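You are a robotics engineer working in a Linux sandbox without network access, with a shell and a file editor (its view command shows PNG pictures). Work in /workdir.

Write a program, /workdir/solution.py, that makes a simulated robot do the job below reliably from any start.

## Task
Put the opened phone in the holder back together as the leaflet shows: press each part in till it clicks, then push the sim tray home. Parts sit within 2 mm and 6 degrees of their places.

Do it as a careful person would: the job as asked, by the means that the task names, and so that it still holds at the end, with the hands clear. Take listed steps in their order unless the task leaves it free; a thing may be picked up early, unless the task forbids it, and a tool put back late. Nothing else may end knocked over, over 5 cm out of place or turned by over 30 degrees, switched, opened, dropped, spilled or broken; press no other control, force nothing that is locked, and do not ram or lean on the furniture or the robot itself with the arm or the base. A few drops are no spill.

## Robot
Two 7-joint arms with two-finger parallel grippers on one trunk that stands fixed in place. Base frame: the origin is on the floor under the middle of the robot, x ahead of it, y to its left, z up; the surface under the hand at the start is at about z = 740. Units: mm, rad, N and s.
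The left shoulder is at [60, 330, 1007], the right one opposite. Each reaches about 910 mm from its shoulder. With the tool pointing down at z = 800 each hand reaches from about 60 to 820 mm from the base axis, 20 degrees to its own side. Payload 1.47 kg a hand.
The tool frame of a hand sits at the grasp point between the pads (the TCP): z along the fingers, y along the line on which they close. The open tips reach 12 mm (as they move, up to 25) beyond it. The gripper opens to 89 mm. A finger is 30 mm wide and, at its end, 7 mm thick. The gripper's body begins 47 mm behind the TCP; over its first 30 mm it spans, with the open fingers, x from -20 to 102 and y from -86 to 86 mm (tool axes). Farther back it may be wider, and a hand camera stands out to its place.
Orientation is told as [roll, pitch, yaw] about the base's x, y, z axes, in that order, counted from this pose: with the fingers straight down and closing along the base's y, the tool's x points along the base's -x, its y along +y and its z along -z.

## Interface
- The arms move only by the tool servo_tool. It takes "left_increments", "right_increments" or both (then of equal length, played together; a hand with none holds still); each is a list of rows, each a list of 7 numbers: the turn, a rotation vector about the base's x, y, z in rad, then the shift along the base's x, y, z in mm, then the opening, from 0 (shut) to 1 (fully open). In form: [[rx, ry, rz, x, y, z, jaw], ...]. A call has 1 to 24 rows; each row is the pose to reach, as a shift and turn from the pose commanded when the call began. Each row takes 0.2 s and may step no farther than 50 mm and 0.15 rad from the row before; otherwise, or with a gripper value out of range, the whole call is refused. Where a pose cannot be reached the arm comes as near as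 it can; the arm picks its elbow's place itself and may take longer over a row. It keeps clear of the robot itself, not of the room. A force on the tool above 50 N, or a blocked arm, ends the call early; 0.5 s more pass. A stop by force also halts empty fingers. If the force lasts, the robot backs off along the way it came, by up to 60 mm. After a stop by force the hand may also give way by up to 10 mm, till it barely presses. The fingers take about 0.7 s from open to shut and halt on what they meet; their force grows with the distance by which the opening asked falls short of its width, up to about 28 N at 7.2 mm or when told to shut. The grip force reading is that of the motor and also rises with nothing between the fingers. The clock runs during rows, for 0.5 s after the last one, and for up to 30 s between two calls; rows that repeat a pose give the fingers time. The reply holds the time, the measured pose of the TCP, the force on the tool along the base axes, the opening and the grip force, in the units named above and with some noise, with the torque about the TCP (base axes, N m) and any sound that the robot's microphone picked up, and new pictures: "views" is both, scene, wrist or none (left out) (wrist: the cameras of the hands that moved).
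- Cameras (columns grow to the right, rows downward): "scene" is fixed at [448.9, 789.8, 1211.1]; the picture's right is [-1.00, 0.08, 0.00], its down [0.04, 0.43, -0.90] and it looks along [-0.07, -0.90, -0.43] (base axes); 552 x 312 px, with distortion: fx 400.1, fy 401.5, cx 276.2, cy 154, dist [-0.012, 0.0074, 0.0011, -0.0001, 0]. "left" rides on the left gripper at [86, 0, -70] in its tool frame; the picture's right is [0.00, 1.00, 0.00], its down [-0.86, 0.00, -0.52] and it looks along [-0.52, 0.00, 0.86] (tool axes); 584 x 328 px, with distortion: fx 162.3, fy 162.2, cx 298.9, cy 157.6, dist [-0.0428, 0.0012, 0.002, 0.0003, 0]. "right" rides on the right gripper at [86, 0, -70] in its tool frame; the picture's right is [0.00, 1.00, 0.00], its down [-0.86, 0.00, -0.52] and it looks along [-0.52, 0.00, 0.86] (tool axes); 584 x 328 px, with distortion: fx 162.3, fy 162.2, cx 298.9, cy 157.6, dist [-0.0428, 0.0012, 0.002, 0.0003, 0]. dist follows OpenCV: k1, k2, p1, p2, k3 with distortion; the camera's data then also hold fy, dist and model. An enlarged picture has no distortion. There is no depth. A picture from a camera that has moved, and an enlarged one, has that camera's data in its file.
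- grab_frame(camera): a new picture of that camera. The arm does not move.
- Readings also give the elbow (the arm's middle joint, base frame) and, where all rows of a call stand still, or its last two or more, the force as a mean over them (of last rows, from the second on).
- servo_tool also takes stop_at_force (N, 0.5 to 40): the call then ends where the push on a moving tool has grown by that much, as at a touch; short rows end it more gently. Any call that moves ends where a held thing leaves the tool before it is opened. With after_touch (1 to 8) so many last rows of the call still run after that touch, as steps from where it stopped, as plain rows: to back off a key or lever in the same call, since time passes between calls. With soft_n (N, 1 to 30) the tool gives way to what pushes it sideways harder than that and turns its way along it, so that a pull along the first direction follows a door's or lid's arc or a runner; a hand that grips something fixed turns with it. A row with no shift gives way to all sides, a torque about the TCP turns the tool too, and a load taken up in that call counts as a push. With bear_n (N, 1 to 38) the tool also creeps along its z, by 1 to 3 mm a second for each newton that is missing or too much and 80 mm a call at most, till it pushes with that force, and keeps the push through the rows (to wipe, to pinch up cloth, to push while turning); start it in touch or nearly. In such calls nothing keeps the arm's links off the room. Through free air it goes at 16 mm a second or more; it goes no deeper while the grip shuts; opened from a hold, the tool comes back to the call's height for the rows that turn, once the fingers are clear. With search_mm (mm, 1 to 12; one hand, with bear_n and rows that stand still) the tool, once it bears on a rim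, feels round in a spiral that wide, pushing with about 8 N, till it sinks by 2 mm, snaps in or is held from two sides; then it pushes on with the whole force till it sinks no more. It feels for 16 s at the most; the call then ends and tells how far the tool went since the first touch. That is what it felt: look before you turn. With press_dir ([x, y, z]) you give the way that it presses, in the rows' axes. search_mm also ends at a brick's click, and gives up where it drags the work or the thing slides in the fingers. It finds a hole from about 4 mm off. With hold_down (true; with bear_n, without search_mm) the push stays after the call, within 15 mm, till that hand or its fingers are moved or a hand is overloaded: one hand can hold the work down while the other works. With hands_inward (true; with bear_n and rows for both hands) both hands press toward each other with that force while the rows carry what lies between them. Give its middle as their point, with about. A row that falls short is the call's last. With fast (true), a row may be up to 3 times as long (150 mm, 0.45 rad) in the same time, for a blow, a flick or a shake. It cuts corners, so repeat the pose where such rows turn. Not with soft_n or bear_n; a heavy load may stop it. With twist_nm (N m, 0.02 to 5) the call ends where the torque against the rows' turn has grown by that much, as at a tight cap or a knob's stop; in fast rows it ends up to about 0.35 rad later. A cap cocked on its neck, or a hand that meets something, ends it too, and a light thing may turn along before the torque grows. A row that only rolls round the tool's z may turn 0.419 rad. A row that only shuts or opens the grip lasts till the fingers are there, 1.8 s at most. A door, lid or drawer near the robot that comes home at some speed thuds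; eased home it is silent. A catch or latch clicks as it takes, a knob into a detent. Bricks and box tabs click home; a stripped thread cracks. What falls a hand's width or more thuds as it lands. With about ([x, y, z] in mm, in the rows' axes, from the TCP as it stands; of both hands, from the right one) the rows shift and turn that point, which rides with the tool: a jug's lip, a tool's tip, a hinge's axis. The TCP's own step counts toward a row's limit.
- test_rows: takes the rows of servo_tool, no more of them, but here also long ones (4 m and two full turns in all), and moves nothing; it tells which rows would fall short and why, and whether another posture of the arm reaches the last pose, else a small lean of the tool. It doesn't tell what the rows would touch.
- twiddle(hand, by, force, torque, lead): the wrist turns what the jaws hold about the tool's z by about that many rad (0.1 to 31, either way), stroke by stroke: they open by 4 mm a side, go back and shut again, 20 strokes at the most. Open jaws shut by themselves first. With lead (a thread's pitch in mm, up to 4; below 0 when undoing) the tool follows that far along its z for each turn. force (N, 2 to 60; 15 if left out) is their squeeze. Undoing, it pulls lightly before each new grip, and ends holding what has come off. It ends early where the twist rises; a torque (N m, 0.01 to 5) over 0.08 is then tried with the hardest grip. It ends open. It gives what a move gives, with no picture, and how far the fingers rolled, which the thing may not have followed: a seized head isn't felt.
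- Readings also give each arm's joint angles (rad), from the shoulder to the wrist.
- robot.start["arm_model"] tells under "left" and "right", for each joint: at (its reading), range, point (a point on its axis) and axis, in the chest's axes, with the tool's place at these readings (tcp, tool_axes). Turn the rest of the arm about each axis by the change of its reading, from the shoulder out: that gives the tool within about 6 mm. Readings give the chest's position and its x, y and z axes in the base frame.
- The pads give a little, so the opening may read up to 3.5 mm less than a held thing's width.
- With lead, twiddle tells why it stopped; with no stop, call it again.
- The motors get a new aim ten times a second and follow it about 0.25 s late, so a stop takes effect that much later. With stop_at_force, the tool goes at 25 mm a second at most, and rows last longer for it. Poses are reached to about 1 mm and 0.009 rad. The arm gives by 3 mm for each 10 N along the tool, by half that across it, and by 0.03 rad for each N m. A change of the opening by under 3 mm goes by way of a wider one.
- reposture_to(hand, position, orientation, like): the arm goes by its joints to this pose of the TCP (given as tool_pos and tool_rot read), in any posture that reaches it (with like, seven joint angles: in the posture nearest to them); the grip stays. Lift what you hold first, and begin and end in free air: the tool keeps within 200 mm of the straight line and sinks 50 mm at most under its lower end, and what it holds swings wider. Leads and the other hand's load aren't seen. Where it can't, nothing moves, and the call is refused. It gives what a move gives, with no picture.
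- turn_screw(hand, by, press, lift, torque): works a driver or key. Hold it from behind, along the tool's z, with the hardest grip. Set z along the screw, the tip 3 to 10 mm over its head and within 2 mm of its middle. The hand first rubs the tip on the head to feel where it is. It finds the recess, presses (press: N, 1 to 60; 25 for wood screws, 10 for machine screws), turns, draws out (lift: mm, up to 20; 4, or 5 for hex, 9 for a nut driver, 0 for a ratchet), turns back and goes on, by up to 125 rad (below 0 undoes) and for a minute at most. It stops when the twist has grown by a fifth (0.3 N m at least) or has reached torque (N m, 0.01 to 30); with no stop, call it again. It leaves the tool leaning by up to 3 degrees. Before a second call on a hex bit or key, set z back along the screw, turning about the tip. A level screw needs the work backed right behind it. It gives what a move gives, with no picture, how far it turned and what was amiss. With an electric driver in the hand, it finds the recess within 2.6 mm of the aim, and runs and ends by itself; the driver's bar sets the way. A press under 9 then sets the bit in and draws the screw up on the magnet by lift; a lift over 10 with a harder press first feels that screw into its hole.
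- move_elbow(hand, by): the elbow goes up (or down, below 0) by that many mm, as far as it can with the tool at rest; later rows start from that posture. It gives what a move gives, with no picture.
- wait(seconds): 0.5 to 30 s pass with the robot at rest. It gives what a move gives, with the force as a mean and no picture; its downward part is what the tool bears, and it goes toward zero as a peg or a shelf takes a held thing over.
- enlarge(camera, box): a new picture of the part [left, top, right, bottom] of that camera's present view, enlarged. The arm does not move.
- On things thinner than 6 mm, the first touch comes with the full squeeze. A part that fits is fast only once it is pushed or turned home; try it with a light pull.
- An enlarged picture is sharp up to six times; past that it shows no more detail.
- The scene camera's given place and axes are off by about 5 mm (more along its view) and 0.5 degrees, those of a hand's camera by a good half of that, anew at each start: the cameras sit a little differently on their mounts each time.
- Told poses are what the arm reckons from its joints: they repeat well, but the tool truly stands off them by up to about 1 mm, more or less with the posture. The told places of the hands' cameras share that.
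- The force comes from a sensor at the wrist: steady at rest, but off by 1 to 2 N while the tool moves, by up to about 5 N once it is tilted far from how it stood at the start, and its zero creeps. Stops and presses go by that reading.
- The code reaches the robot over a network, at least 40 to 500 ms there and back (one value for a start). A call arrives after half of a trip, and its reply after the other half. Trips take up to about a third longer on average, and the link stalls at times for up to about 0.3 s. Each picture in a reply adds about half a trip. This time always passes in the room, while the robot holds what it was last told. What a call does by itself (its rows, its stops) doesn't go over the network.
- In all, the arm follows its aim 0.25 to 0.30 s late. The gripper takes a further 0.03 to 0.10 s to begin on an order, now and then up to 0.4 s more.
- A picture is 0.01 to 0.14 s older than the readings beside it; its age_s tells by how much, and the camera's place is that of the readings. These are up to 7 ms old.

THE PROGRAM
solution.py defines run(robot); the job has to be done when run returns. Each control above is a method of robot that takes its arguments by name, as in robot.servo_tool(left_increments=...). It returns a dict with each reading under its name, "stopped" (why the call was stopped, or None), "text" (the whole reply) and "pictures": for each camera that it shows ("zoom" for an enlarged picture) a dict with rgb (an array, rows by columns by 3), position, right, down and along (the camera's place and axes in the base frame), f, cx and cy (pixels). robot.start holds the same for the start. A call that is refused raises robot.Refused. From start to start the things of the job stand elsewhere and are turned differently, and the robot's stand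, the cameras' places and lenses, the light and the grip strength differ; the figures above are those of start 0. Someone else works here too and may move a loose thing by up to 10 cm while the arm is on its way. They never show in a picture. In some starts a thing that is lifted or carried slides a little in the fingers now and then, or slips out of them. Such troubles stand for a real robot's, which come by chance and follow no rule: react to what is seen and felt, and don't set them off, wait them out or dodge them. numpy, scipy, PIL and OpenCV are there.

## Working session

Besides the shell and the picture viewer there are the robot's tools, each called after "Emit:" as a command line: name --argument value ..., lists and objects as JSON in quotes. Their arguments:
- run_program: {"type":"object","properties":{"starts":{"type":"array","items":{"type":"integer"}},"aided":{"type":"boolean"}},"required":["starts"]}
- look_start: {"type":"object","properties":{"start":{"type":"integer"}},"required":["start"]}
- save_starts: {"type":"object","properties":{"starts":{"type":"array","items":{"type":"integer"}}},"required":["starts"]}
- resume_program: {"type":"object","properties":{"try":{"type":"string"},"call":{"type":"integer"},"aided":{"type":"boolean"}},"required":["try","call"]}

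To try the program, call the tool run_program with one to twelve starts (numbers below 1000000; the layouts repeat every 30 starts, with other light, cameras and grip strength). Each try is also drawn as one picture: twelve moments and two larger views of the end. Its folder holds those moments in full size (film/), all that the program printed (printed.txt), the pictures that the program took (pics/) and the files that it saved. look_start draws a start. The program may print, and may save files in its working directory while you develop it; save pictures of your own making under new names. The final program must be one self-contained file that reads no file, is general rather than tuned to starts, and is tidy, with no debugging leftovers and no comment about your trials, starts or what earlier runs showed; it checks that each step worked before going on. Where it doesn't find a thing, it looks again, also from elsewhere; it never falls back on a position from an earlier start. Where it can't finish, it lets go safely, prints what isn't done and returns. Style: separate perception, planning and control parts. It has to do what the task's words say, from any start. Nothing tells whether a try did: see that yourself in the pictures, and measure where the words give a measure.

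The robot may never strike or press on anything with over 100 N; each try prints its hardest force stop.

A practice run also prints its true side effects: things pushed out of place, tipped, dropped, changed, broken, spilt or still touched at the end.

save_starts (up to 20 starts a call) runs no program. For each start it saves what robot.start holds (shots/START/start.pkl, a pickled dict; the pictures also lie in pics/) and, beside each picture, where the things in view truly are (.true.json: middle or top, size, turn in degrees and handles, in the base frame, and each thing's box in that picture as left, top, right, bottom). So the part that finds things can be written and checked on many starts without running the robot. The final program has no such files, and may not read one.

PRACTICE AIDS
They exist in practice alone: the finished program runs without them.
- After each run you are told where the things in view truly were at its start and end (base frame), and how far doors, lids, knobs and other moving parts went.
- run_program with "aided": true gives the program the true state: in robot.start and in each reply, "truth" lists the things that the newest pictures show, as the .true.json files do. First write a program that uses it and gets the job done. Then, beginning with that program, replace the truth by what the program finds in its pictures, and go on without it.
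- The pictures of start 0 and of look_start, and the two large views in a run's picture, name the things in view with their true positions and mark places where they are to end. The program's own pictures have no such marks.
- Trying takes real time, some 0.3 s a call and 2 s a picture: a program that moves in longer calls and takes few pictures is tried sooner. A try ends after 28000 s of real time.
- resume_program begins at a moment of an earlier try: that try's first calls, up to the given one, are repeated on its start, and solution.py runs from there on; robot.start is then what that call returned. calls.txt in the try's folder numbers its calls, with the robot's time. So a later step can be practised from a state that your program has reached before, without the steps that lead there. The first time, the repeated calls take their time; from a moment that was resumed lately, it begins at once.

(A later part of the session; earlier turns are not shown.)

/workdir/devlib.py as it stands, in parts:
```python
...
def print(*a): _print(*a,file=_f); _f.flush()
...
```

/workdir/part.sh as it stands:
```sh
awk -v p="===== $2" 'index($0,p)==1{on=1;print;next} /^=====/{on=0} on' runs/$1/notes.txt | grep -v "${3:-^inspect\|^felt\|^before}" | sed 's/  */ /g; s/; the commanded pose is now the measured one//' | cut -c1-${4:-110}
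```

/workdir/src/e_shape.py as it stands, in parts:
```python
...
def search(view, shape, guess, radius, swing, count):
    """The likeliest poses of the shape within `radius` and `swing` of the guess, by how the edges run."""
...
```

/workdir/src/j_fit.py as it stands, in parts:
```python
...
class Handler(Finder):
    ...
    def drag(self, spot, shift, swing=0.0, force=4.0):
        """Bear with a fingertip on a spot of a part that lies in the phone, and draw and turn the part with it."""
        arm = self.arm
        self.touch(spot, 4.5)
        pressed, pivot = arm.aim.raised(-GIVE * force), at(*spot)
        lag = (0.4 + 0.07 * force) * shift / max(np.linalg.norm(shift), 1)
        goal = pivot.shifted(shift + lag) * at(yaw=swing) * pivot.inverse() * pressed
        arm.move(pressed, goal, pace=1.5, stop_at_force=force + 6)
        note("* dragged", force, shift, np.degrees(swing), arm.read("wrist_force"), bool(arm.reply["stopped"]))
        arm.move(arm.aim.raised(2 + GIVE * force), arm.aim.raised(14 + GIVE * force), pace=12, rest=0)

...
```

```bash
cd /workdir; X='^inspect\|^felt\|^overview\|^blot\|^mat\|^approach\|^suspect\|^confirm\|^hunt\|both\|^before\|^down\|^grip\|=====';  for r in 535 536 537 538 540 541 542 543; do echo "-- $r $(grep MISS runs/058_start$r/notes.txt | sed 's/np.float64//g' | cut -c6-80)"; ./part.sh 058_start$r ribbon "$X\|^in hand" 62 | sed 's/in phone ribbon//; s/ s0.*//; s/\* dragged/drag/' | tr '\n' ';' | cut -c1-520; echo; done
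```

```text
-- 535 {'ribbon': ((-4.7), (2.7), 0, -0.02), 'shield': ((-1.9), (-2.7), 0, -0.02)}
 [-4.9 3.2 0. 1.1 0. -1.2];drag 4 [ 4.87 -3.19 -0. ] 1.25 [-1.4 0.1 2.3] False; [-4.2 2.3 -0. -0. -0.1 -1.5];drag 4 [ 4.17 -2.27 -0. ] 1.49 [-1.4 1.2 4.2] False; [-3.8 2. 0. -2. -1.7 -1.9];drag 5 [ 3.82 -1.99 -0. ] 1.89 [-2.1 0.2 3.5] False; [-4.3 1.3 -0. 7.2 -0.9 -2.5]; ! heard: pop, snap;drag 7 [ 4.26 -1.33 -0. ] 2.52 [-1.4 0. 3.6] False; [-0.1 0.2 -0.1 -0.3 0.5 -2.6];press 3 1.04 1;press 5 1.04 1;press 9 1.04 1;press 3 1.29 1;press 5 1.29 1;press 9 1.29 1;press 3 0.64 1; ! heard: snap;press 5 0.64 0; [ 0.6 0.3 0

-- 536 {'ribbon': ((3.2), (5.9), 0, -0.02), 'shield': ((3.0), (3.1), 0, -0.02)}
 [ 3. 6.7 -0. -1.2 -0.3 -1.5];drag 4 [-1.38 -3.04 -0. ] 1.50 [0.4 1.4 3.3] False; [ 1.6 3.2 -0.1 -1.3 0.7 -1.6]; ! heard: snap;drag 4 [-1.58 -3.17 -0. ] 1.64 [0.4 1.5 2.8] False; [ 0.1 0.2 0. -0.8 0. -0.7];press 3 0.72 0; [ 0.1 0. 0. -0. -0.2 -0.7];

-- 537 {'ribbon': ((-3.2), (4.1), 0, -0.02), 'shield': ((-2.4), (-0.2), 0, -0.02)}
 [-3.4 3.9 -0. -2.6 -0.3 -0.7]; ! heard: snap;drag 4 [ 3.35 -3.89 -0. ] 0.71 [-0.6 1.1 2.9] False; [ 0.6 -0.1 0.1 -0.5 -0.2 -0.6];press 3 0.43 0; [ 0.5 0. 0. 0.2 -0.1 -0.6];

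-- 538 {'ribbon': ((-1.6), (4.9), 0, -0.02), 'shield': ((3.1), (-0.3), 0, -0.02)}
 [-2.4 5. -0.1 0.5 -0. -1.1]; ! heard: snap;drag 4 [ 2.37 -4.96 -0. ] 1.05 [ 0.1 -0.4 2.5] False; [-0.4 0.6 -0. -0.4 0.1 -0.3];press 3 -0.10 0; [-0.2 0.6 0. -0.3 0.1 -0.3];

-- 540 {'ribbon': ((2.5), (-1.4), 0, -0.02), 'shield': ((-2.7), (-4.0), 0, -0.02)}
 [ 2. -1. -0.1 0. 0.5 -1.4]; ! heard: snap;drag 4 [-1.98 0.99 -0. ] 1.37 [0.4 0. 2.7] False; [-0.4 0.2 0. 0. -0.3 -1.3];press 3 0.74 0; [-0.5 0. 0. -0. -0.2 -1.3];

-- 541 {'ribbon': ((-0.2), (-3.2), 0, -0.02), 'shield': ((3.2), (2.9), 0, -0.02)}
 [-1.4 -2.9 -0.1 2.4 0.1 -1.6]; ! heard: snap;drag 4 [ 1.43 2.85 -0. ] 1.57 [-1. -0.7 2.6] False; [ 0.4 0.4 0. 0.5 -0.1 -3.4];press 3 0.47 0; [ 0.6 0.4 0. 0.5 -0.2 -3.4];

-- 542 {'ribbon': ((0.4), (6.6), 0, -0.02), 'shield': ((1.1), (4.2), 0, -0.02)}
 ! stopped in row 8 (left hand): the held thing left the tool ;RETRY it left the fingers;* found [-67.38 250.19 13.81] tilt 0 err [-0. -0. 1.] true til; [-0.1 6.4 0. -0.2 -0.3 -0.9];drag 4 [ 0.05 -2.37 -0. ] 0.85 [0.6 0.3 2.7] False; [-0.6 3.6 -0. 2.8 0.1 0.6]; ! heard: snap;drag 4 [ 0.6 -3.58 -0. ] -0.59 [-0.8 1.5 3.2] False; [-1.3 0.2 0.1 -0.2 -0.4 -0.2];press 3 1.00 0; [-1.2 0.3 0.1 0.5 -0.3 -0.2];

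-- 543 {'ribbon': ((3.1), (-4.8), 0, -0.02), 'shield': ((-1.0), (4.2), 0, -0.02)}
 [ 2.3 -4.7 -0.1 1.3 0.7 -0.8]; ! heard: snap;drag 4 [-2.27 4.69 -0. ] 0.75 [-0.2 -0.2 3.4] False; [-0.1 0.1 -0. 0.2 0. -0.8];press 3 0.16 0; [-0. 0.2 -0. -0.5 -0. -0.8];
```

```bash
cd /workdir && X='^inspect\|^felt\|^overview\|^blot\|^mat\|^approach\|^suspect\|^confirm\|^hunt\|both\|^before\|^down'; ./part.sh 058_start539 ribbon "$X" 90 | head -32; ./part.sh 058_start544 battery "$X" 100 | head -36
```

```text
===== ribbon 248/182s
grip 11.80 9.9 30
in hand ribbon [ 0.1 -0.2 0.4 -6.3 -0.1 0. ] s0.82 c0.88 #27
in phone ribbon [ 5.3 -3.1 -0.1 -0.1 -0. -0.4] s0.88 c0.99 #28
* dragged 4 [-1.82 1.06 -0. ] 0.41 [ 0.6 -0.1 2.1] False
in phone ribbon [ 3.1 -3. -0.2 0.6 1. -0.1] s0.98 c0.99 #29
* dragged 4 [-3.13 2.98 -0. ] 0.10 [ 1. -0.7 1.7] False
in phone ribbon [ 2.7 -2.4 -0.1 0.5 0.9 0.4] s0.98 c0.99 #30
* dragged 5 [-2.68 2.36 -0. ] -0.38 [ 1.4 -0.6 1.9] False
in phone ribbon [ 2.7 -2.2 -0.1 0.5 1. 0.5] s0.96 c0.99 #31
* dragged 7 [-2.65 2.21 -0. ] -0.45 [ 1.7 -0.8 2.3] False
in phone ribbon [ 2.9 -1.9 -0.1 0.2 0.8 0.5] s0.94 c1.00 #32
RETRY it does not slide into its place
in phone ribbon [ 3. -1.9 -0.1 0.4 0.9 0.5] s0.92 c1.00 #33
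* dragged 4 [-2.97 1.94 -0. ] -0.52 [ 1.3 -0.4 2. ] False
in phone ribbon [ 3. -1.5 -0.1 0.5 1. 0.6] s0.95 c0.99 #34
* dragged 4 [-3.03 1.53 -0. ] -0.57 [ 0.8 -0.7 1.5] False
in phone ribbon [ 3. -1.4 -0.1 0.5 0.7 0.7] s0.99 c0.99 #35
* dragged 5 [-2.98 1.45 -0. ] -0.66 [ 1.5 -0.3 2. ] False
in phone ribbon [ 3.1 -1.8 -0.1 1.1 0.9 0.7] s0.93 c1.00 #36
* dragged 7 [-3.05 1.8 -0. ] -0.66 [ 1.6 -0.2 2.9] False
in phone ribbon [ 2.7 -1.6 -0.1 0.6 1.1 0.7] s0.97 c1.00 #37
RETRY it does not slide into its place
* found [-9.62 2.62 34.63] tilt 0 err [ 0. -0. 0.] true tilt 0 293s
* pinch 25 56.00 [ 588.73 -48.27 796.81 -179.41] to [597.28 -46.45 773.91 179.82]
* pinch short by 5.29 slack 4.30
grip 7.80 0.0 56
RETRY it did not stay in the fingers
in phone ribbon [-2.9 0.9 -0.1 -0.8 -1. 0.2] s0.90 c1.00 #43
* dragged 4 [-2.89 0.9 -0. ] -0.87 [0.9 0.3 2. ] False
in phone ribbon [-2.8 0.3 -0.1 -1.5 -1.1 0.8] s0.89 c0.99 #44
* dragged 4 [-2.8 0.34 -0. ] -0.80 [1. 0.8 1.6] False
===== battery 40/127s
survey right mat [ 615.5 -302.4 738.8 -179.4] s0.95 c0.77
grip 57.90 7.0 0
in hand battery [-0.8 -0.2 -0.3 0.2 0.5 0.2] s0.95 c0.99 #17
in phone battery [-1.8 0.1 -0.1 -0. -0.9 -0.2] s0.98 c0.99 #19
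 ! heard: snap
* dragged 4 [ 1.75 -0.06 -0. ] -0.65 [-0.7 0.6 3.1] False
in phone battery [-5.3 -3. 0.3 0.2 1.3 0.2] s0.70 c0.97 #21
RETRY the fingers felt nothing there
in phone battery [-3.7 -1.6 0. -2.8 4.1 -2.7] s0.55 c0.98 #23
* found [-9.37 -0.21 22.76] tilt 0 err [-1. 1. -1.] true tilt 0 190s
RETRY the fingers felt nothing there
* found [-9.39 0.06 23.16] tilt 0 err [-1. 1. -1.] true tilt 0 211s
RETRY the fingers felt nothing there
in phone battery [-3.6 -1.7 0. -2.6 4. -2.4] s0.56 c0.97 #33
* found [-12.35 0.1 22.1 ] tilt 3 err [-4. 2. -2.] true tilt 0 237s
RETRY the fingers felt nothing there
in phone battery [-11.5 -2.9 0.4 0.8 -1.1 0.7] s0.56 c0.90 #39
* found [-9.3 -0.33 22.35] tilt 179 err [-1. 1. -2.] true tilt 0 263s
* dragged 4.00 [12. 0.33 0. ] 0.00 [0.7 0.3 3. ] True
* found [-9.8 -0.27 22.96] tilt 0 err [-0. 1. -1.] true tilt 0 288s
RETRY the fingers felt nothing there
in phone battery [-5.4 -2.1 0.1 -1.4 1.7 -1.2] s0.64 c0.97 #50
RETRY the fingers felt nothing there
* found [-10.62 0.2 21.87] tilt 4 err [-1. 1. -2.] true tilt 0 319s
RETRY the fingers felt nothing there
in phone battery [-5.4 -2.2 0.2 -1.2 1.8 -1. ] s0.65 c0.97 #56
RETRY the fingers felt nothing there
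in phone battery [-5.5 2.2 0.2 -0.5 1.8 -0.3] s0.76 c0.98 #58
RETRY the fingers felt nothing there
* found [-9.1 -0.95 21.39] tilt 180 err [ 0. 0. -2.] true tilt 0 359s
* dragged 4.00 [11.95 1.13 0. ] 0.00 [-0.9 -0.7 3.7] True
* found [-9.15 -0.03 22.4 ] tilt 0 err [-1. 1. -1.] true tilt 0 385s
RETRY the fingers felt nothing there
in phone battery [-5.3 -2.1 0.2 -1.3 1.7 -1.2] s0.62 c0.97 #71
RETRY the fingers felt nothing there
```

```bash
cd /workdir && ./part.sh 058_start544 battery '^xx' 100 | grep "^approach" | head -5; cat runs/05[67]_*/notes.txt | grep "^approach" | sed 's/\[ */[/; s/  */ /g' | python -c "
import sys,re,numpy as np
R=[]
for l in sys.stdin:
    m=re.search(r'approach (.*?) \[(.*?)\] s(\S+) c',l); R.append((m[1],*map(float,m[2].split()),float(m[3])))
A=np.array([r[1:] for r in R]); ok=A[:,6]>.5
print(len(A),ok.sum(),np.percentile(abs(A[ok,:3]),[50,90,99,100],axis=0))
for r in R:
    if r[7]>.5 and max(map(abs,r[1:4]))>2: print(r)
"; for r in 535 536 537 538 540 541 542 543; do ./part.sh 058_start$r shield '^inspect\|^felt\|^overview\|^blot\|^mat\|^approach\|^suspect\|^confirm\|^hunt\|both\|^before\|^down\|^grip\|=====\|^in hand' 42 | sed 's/in phone shield//; s/ s0.*//; s/\* dragged.*/drag/; s/ ! heard://' | awk '/^ \[/{print $1,$2,$3;next}{print}' | tr '\n' ';' | cut -c1-200; echo; done
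```

```text
approach battery [-0.1 -0.1 -0.8 -0.1 0.1 0.3] s0.95 c0.94 [0.3 0.45 0.15] #16
approach battery [-0.8 1. 2.7 0. -0. -0.8] s0.63 c0.79 [-0.18 0.51 0.69] #18
approach battery [-1.8 -0.2 6.3 0. -0. 0.1] s0.66 c0.56 [-0.18 0.5 0.68] #20
approach battery [-0.1 -0.1 1. 0. 0. 0. ] s0.63 c0.52 [-0.18 0.48 0.69] #22
approach battery [-0.1 0.1 -0.3 0. -0. 0. ] s0.62 c0.52 [-0.13 0.46 0.63] #32
529 529 [[0.2 0.2 0.2]
 [0.6 0.5 0.6]
 [1.1 0.7 1.1]
 [1.4 0.9 1.3]]
[-2.4 -2.8 0.; snap;drag;[ 0.1 0.1;press 3 0.70 0;[ 0.1 0.1;The phone is back together.;

[ 1.7 3.1; snap;drag;[-0.1 0.3 0.4;press 3 1.03 0;[-0. 0.3 0.5;The phone is back together.;

[-2.7 -0.6 0.7; snap;drag;[-0.4 -0.1 0.3;press 3 0.55 0;[-0.3 -0. 0.6;The phone is back together.;

[ 3.6 0.4; snap;drag;[-0. 0.3 0.6;press 3 1.03 0;[ 0. 0.3;The phone is back together.;

[-0.8 -3.9 0.; snap;drag;[ 0.2 0.2;press 3 0.68 0;[ 2.1 0.3;The phone is back together.;

[ 3.8 4.4; snap;drag;[-0.1 0.3 0.2;press 3 0.46 0;[ 0.1 0.3;The phone is back together.;

[-1. 4.9 -0.2; snap;drag;[ 0.1 0.3;press 3 1.32 0;[ 0. 0.4;The phone is back together.;

[-0.9 4.6 -0.1; snap;drag;[ 0. 0.2;press 3 0.80 0;[-0.1 0.1 0.5;The phone is back together.;
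```

```bash
cd /workdir; ls; wc -l src/*
```

```text
core_dev.py
dd.py
devlib.py
dg.sh
ed.py
ex.py
explib.py
final.py
hb.py
hb2.py
ih.py
land.py
lz.py
mk.sh
mont.py
old
part.sh
pb.py
pics
runs
sd.py
sh.py
shots
solution.py
src
st.py
start0
t1.py
t2.py
t3.py
t4.py
t5.py
t6.py
t7.py
t8.py
t9.py
tail_c.py
tail_d.py
tail_drop.py
tail_e.py
tail_flat.py
tail_full.py
tail_m.py
tail_t.py
tail_u.py
tail_x.py
unused.py
    15 src/a_head.py
    66 src/b_geom.py
    96 src/c_models.py
    64 src/d_view.py
   196 src/e_shape.py
   177 src/f_locate.py
   397 src/g_plan.py
   192 src/h_arm.py
   279 src/i_job.py
   411 src/j_fit.py
    30 src/k_run.py
  1923 total
Run042: ribbon sometimes turns 10 deg at release and STILL CLICKS (must verify pose after the click); finger drag holds torsion (rotate the finger to rotate the part)
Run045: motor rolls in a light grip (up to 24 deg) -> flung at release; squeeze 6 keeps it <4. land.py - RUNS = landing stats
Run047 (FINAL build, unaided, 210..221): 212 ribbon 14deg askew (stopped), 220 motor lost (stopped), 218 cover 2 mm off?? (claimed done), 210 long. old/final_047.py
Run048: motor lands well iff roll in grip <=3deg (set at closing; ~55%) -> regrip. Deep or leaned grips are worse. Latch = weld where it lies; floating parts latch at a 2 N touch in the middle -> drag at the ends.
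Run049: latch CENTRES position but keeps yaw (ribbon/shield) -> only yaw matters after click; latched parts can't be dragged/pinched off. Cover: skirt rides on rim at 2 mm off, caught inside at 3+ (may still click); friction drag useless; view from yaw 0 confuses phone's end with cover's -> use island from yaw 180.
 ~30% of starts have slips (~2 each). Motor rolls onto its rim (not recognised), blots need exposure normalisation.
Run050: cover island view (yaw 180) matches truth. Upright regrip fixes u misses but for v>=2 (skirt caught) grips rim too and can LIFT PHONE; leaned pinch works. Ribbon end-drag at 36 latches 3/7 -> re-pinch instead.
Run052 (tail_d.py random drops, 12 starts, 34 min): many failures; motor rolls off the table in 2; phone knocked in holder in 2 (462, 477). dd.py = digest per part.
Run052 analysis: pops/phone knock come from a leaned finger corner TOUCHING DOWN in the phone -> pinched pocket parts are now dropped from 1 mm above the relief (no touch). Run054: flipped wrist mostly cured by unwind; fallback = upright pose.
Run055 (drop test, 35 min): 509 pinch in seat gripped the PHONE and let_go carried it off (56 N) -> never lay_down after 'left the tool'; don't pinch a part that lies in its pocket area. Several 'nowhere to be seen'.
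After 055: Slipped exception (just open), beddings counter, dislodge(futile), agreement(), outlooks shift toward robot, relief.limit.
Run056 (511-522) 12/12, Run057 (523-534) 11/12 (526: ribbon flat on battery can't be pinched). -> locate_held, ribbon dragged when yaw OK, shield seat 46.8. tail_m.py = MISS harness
```

```bash
cd /workdir; cat src/i*
```

```text
# ---------------------------------------------------------------------------------------------------------------------
# The job: finding things
# ---------------------------------------------------------------------------------------------------------------------

MISS = {}


def note(*words):
    pass


class Finder:
    """Finds things with one arm. The arms reckon places a little differently, so each keeps its own measurements."""

    def __init__(self, robot, side, progress):
        self.arm, self.progress = Arm(robot, side, progress), progress
        self.reach = self.arm.reach
        self.rest = self.reach.facing((540, 450 * self.reach.outward, TABLE + 170))
        self.phone = self.mat = None
        self.part = None         # the part being worked on
        self.whereabouts = None  # where it was last, once it is off its pedestal
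        self.held = None         # its pose in the hand's frame, while it is held
        self.beddings = 0        # how often it has been found near its place
        self.pushes = []         # the points from which it has been pushed
        self.overviews = {}      # the mat and the phone, as they were before each part was picked up

    @property
    def table(self):
        return TABLE if self.phone is None else self.phone.origin[2] - PHONE_FLOOR

    @property
    def shape(self):
        return SHAPES[self.part.name]

    @property
    def seat(self):
        return self.phone * self.part.seat

    @property
    def middle(self):
        return at(*(self.phone.origin + self.mat.origin)[:2] / 2, self.table)

    def relief(self):
        return Relief(self.phone, self.mat, self.arm.side, self.progress.fitted, PARTS[PARTS.index(self.part) + 1:])

    def go(self, goal, opening=None):
        """Travel clear above everything on the table."""
        load = [self.held.place(box_points(self.shape))] if self.held else []
        self.arm.travel(goal, self.table + (43 if load else 51), load, opening)

    def park(self):
        self.go(self.rest, OPEN)

    def view_from(self, point, height, yaw=0.0):
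        """Bring the open hand over a point, or as near to that as it reaches upright."""
        self.go(self.reach.upright((point[0], point[1], self.table + height), yaw), OPEN)

    def face(self, point, distance, yaw=0.0):
        """Point the open hand at a point, from that far above it."""
        self.go(self.reach.lean_to((0, 0, -distance), self.reach.facing(point, yaw)), OPEN)

    def touch(self, point, slack, force=2.0, yaw=0.0):
        """Lower a corner of the shut fingers onto a point whose height is known within the slack. Gives its height."""
        pose = self.reach.lean_to(CORNER, self.reach.facing(point, yaw), PRESS_LEAN)
        self.go(pose.raised(slack + 6), 0)
        self.arm.move(pose.raised(slack), pace=4, stop_at_force=4)
        if not self.arm.feel([0, 0, -2 * slack - force], force):
            raise Trouble("the fingers felt nothing there")
        return self.arm.pose.place(CORNER)[2]

    def survey(self, name, z, near, yaw=0.0):
        """Find the phone or a mat in wide pictures, from several places if need be."""
        centre = near
        for shift in ((-120, 0), (-120, 0), (-200, 90), (-200, -90), (0, 0), (-60, 120), (-60, -120)):
            self.view_from(at(*centre[:2], 0, yaw).place([*shift, 0]), 230, yaw)
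            match = locate(self.arm.look_around(), SHAPES[name], at(*near[:2], z), 260, np.pi, count=5)
            note("survey", name, match)
            if match.score > 0.55 and match.colour > 0.55:
                return match.pose
            centre = match.pose.origin if centre is near else near
        raise Trouble(f"the {name} is not to be seen")

    def measure_phone(self):
        """Find the phone, and from it how the camera sits on the hand."""
        arm = self.arm
        for swing in (0, 0.25, -0.25):
            rough = self.progress.phone = self.survey("phone", TABLE + PHONE_FLOOR, self.progress.phone.origin)
            views = []
            for back, height, yaw in ((95, 130, 0), (13, 90, 2.5), (13, 90, 1.0), (13, 90, -0.7)):
                self.view_from(rough.place([-back, 0, 0]), height, (yaw + swing) * self.reach.outward)
                views.append(arm.look(rough * at(-13), 52))
            seen = locate(views[-1], SHAPES["battery bed"], rough, 16, 0.06, (9, 9, 9, 1e-3, 1e-3, 0.1)).pose
            mount, phone, accord = calibrate(views, rough, self.touch(seen.place([-30, 0, 0]), 10))
            note("phone", phone, mount * [1, 1, 1, 1e3, 1e3, 1e3], accord)
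            if accord > 0.75:
                arm.mount, self.phone = mount, phone
                return
        raise Trouble("the pictures of the phone do not agree")

    def marks_in_sight(self, hand, part, gap):
        """The phone's marks that are not hidden with the hand and the part at these poses in the phone's frame."""
        marks, eye = phone_with(self.progress.fitted), self.arm.eye.nudged(self.arm.mount).origin
        half = self.shape.body.length / 2, self.shape.body.width / 2
        shown = marks.only(lambda points: unhidden(hand.read(points), eye, gap, hand.inverse() * part, half))
        return shown if len(shown.points) > 0.3 * len(marks.points) and self.part is not COVER else None

    def refresh_phone(self, marks):
        """Measure the phone anew, since the arm's reckoning shifts with its posture. Tells whether it was seen."""
        view = self.arm.look_at(self.phone.place(marks.outline), 8)
        starts = [self.phone * at(u, v) for u, v in ((0, 0), (2.5, 0), (-2.5, 0), (0, 2.5), (0, -2.5))]
        match = max((fit([view], marks, start, self.phone, (3, 3, 3, 0.003, 0.003, 0.01)) for start in starts),
                    key=lambda match: match.score)
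        note("approach", self.part.name, match, view, self.phone, dict(shown=marks.outline, n=len(self.progress.fitted)), self.arm.read("joint angles")[:3])
        if match.score > 0.5:
            self.phone = match.pose.levelled()
        return match.score > 0.5

    def inspect(self, guess):
        """Look closely at the part's pedestal, and feel how high the part lies. Gives its pose, or None."""
        part = self.part
        self.face(guess.origin, 55)
        view = self.arm.look(guess, self.shape.radius + 10)
        match = locate(view, self.shape, guess, 10, 0.12 if part.symmetry else 0, (20, 20, 1, 1e-3, 1e-3, 0.5))
        note("inspect", part.name, match, view, guess)
        if not convincing(match):
            return None
        pose = view.slide(match.pose, self.touch(match.pose.place(part.crown), 4.5) - part.crown[2])
        note("felt", pose.origin[2] - self.table, "seen", match.pose.origin[2] - self.table)
        pose = fit([view], self.shape, pose, pose, LYING).pose
        self.mat = self.mat.shifted(pose.origin - guess.origin)
        return pose

    def find_on_mat(self):
        """The pose of the part on its pedestal, or None. Where it is not, the mat may have been moved."""
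        pose = self.mat and self.inspect(self.mat * self.part.rest)
        if pose is None:
            last = self.mat or self.phone.shifted([0, 240 * self.reach.outward, 0])
            seen = self.survey(f"{self.arm.side} mat", self.table, last.origin, QUARTER * self.reach.outward)
            self.mat = seen * at(yaw=wrap(seen.yaw - last.yaw, QUARTER) + last.yaw - seen.yaw)
            pose = self.inspect(self.mat * self.part.rest)
        return pose

    def face_seat(self):
        """Look down on the part's place; on that of the cover from the end with the lenses, which show how it lies."""
        self.face(self.seat.origin, 55, np.pi * (self.part is COVER))

    def find_in_phone(self, yaw):
        """The pose of the part where it lies near its place with about that yaw, or None."""
        arm, part, shape = self.arm, self.part, self.shape
        self.face_seat()
        marks = self.marks_in_sight(self.phone.inverse() * arm.pose, part.seat.raised(2), OPEN)
        if marks:
            self.refresh_phone(marks)
        guess = (self.seat * at(yaw=yaw - self.seat.yaw)).raised(1.2 if self.progress.owed > 0 else 0.2)
        view = arm.look(guess, shape.radius + NEAR)
        if part is COVER:  # its outline runs into the phone's
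            shape = LENSES
        else:
            shape = shape.only(lambda points: view.covers(self.phone.raised(RIM), (75, 35), guess.place(points)))
        match = locate(view, shape, guess, NEAR, 0.35 if part.symmetry else 0, (9, 9, 0.25, 0.1, 0.1, 0.3), 4)
        note("in phone", part.name, match, view, guess)
        return match.pose if convincing(match) else None

    def overlook(self):
        """A picture of the mat, the phone and all that lies round them."""
        self.face(self.middle.origin, 240)
        return self.arm.look_at(self.middle.place(list(product((-170, 170), (-230, 230), [0]))))

    def outlooks(self, points, yaws, back=0):
        """Where to hold the hand over, that far back from the points, to see them from those yaws; free views first."""
        relief, eye = self.relief(), self.arm.eye.raised(55).origin
        middle = np.maximum(points.mean(0), [-np.inf, -np.inf, self.table + 8])
        spots = []
        for yaw in yaws:
            tries = (self.reach.facing(at(*middle, yaw).place([-back, 0, 0]) - [x, 0, 0], yaw) for x in (0, 20, 40, 60))
            spots += islice((spot for spot in tries if relief.clearance(spot.raised(55), OPEN) > 3), 1)
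        return sorted(spots, key=lambda spot: max(relief.hides(spot.place(eye), points), 0.1))

    def confirm(self, shape, pose):
        """Look closely at what may be the shape, from two sides. Gives its pose, or None if it is something else."""
        if pose.tilt > 0.5:
            yaws = np.arctan2(*-pose.axes[1::-1, 2]) + np.array([-0.55, 0.55, 0, -1.1, 1.1])
        else:
            yaws = np.array([0, 1.4, 2.3, 3.2, 4.1, 4.9]) * self.reach.outward
        views, matches = [], []
        for spot in self.outlooks(pose.place(shape.outline), yaws, 55 * (pose.tilt > 1.1))[:2]:
            self.face(spot.origin, 55, spot.yaw)
            views.append(self.arm.look(at(*pose.origin), shape.radius + 14))
            starts = [pose, *search(views[-1], shape, pose, 14, 0.2, 2)]
            match = refit(views[-1:], shape, starts + [start * at(yaw=np.pi) for start in starts[1:2]], (8, 5, 3, 3))
            note("confirm", self.part.name, match, views[-1], pose, dict(under=shape is not self.shape))
            if not convincing(match):
                return None
            pose, matches = match.pose, [*matches, match]
        if len(views) < 2:
            return None
        match = refit(views, shape, [crossing(views, matches[0].pose, pose)], (8, 5, 3, 3))
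        note("* both", self.part.name, match, match.pose.origin[2] - self.table, np.degrees(match.pose.tilt))
        if not convincing(match, 0.5, 0.62):
            match = agreement(*matches)
        return match.pose if match and self.relief().bears(match.pose.place(box_points(shape, count=9))) else None

    def identify(self, point, pair):
        """The pose of the part if it lies near the point, on its top, its back or its side; else None.

        A pocket or a bolt looks much like a part's back, so above the ground a pair of overviews has to show a change.
        """
        for spot in self.outlooks(point + box_points(self.shape, 0, 5), np.array([0, 2.1, 4.2]) * self.reach.outward):
            self.face(spot.origin, 55 + self.shape.radius / 2, spot.yaw)
            view, scores = self.arm.look(at(*point), self.shape.radius + 18), [0]
            for shape, side in ((self.shape, at()), (self.shape.underside(), OVER)):
                match = recognise(view, shape, point)
                note("suspect", self.part.name, match, view, np.degrees(match.pose.tilt), dict(under=side is OVER, point=point))
                pose = convincing(match, 0.68) and self.confirm(shape, match.pose)
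                doubtful = pose and pair and side is OVER and self.relief().height(pose.origin)[0] > self.table + 6
                if pose and (not doubtful or has_changed(pair, pose.place(shape.spots))):
                    return pose * side
                scores.append(match.score * (match.colour > 0.1 and not pose))
            if max(scores) < 0.5:
                break
        return None

    def suspects(self, point, pair):
        """Where the part may have got to: first where something has changed, then where something stands out."""
        def spots(earlier, view, plane, radius, covered):
            def wanted(points):
                hidden = np.any([view.covers(frame, half, points) for frame, half in covered], axis=0)
                return ~hidden & (points[..., 0] > TABLE_FRONT) & (points[..., 0] < relief.limit - 40)

            found = blots(view, earlier, self.shape, plane.raised(9), radius, wanted)
            return [relief.sighted(view.camera.origin, spot) for spot in islice(found, 3)]

        def pedestals(parts):
            return [(self.mat * part.rest, SHAPES[part.name].half + 3) for part in parts if part.side == self.arm.side]

        relief, index, phone = self.relief(), PARTS.index(self.part), (self.phone.raised(RIM), (84, 40))
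        if pair:
            known = pedestals([self.part]) if index in self.overviews else [phone, *pedestals(PARTS[:index + 1])]
            yield from spots(*pair, self.middle, 300, known)
        for spot in (point, (self.mat * self.part.rest).origin):
            yield [*spot[:2], relief.height(spot)[0] + 2]
        bolts = [(self.phone * at(0, v, -20), (11, 11)) for v in (-73, 73)]
        for yaw in (QUARTER * self.reach.outward, 0):
            self.face([*point[:2], self.table], 260, yaw)
            view = self.arm.look(at(*point[:2], self.table), 200)
            note("hunt", self.part.name, view)
            known = [phone, *bolts, *pedestals(PARTS[index + 1:])]
            yield from spots(None, view, at(*point[:2], self.table), 200, known)

    def hunt(self, point):
        """The pose of the part, which was last known to be at a point."""
        pair, tried = None, []
        if self.overviews:
            pair = self.overviews.get(PARTS.index(self.part), self.overviews[min(self.overviews)]), self.overlook()
            note("hunt", self.part.name, pair[1])
            seen = locate(pair[1], SHAPES[f"{self.arm.side} mat"], self.mat, 110, 0.6)
            note("mat", seen, self.mat)
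            if convincing(seen) and np.hypot(*(seen.pose.origin - self.mat.origin)[:2]) > 4:
                self.mat = seen.pose
        for spot in map(np.array, self.suspects(point, pair)):
            if all(np.linalg.norm((spot - other)[:2]) > 6 for other in tried):
                tried.append(spot)
                pose = self.identify(spot, pair)
                if pose:
                    return pose
        raise Lost("it is nowhere to be seen")

    def see_in_hand(self, grip):
        """See how the part sits between the fingers. It may have slid down in them."""
        if not self.arm.holds(grip.width):
            raise Trouble("it left the fingers")
        guess = self.arm.pose * self.held
        view = self.arm.look(guess, self.shape.radius + 6)
        match = locate_held(view, self.shape, guess, self.held.axes[1])
        note("in hand", self.part.name, match, view, guess)
        if match.score > 0.5:
            self.held = self.arm.pose.inverse() * match.pose
```

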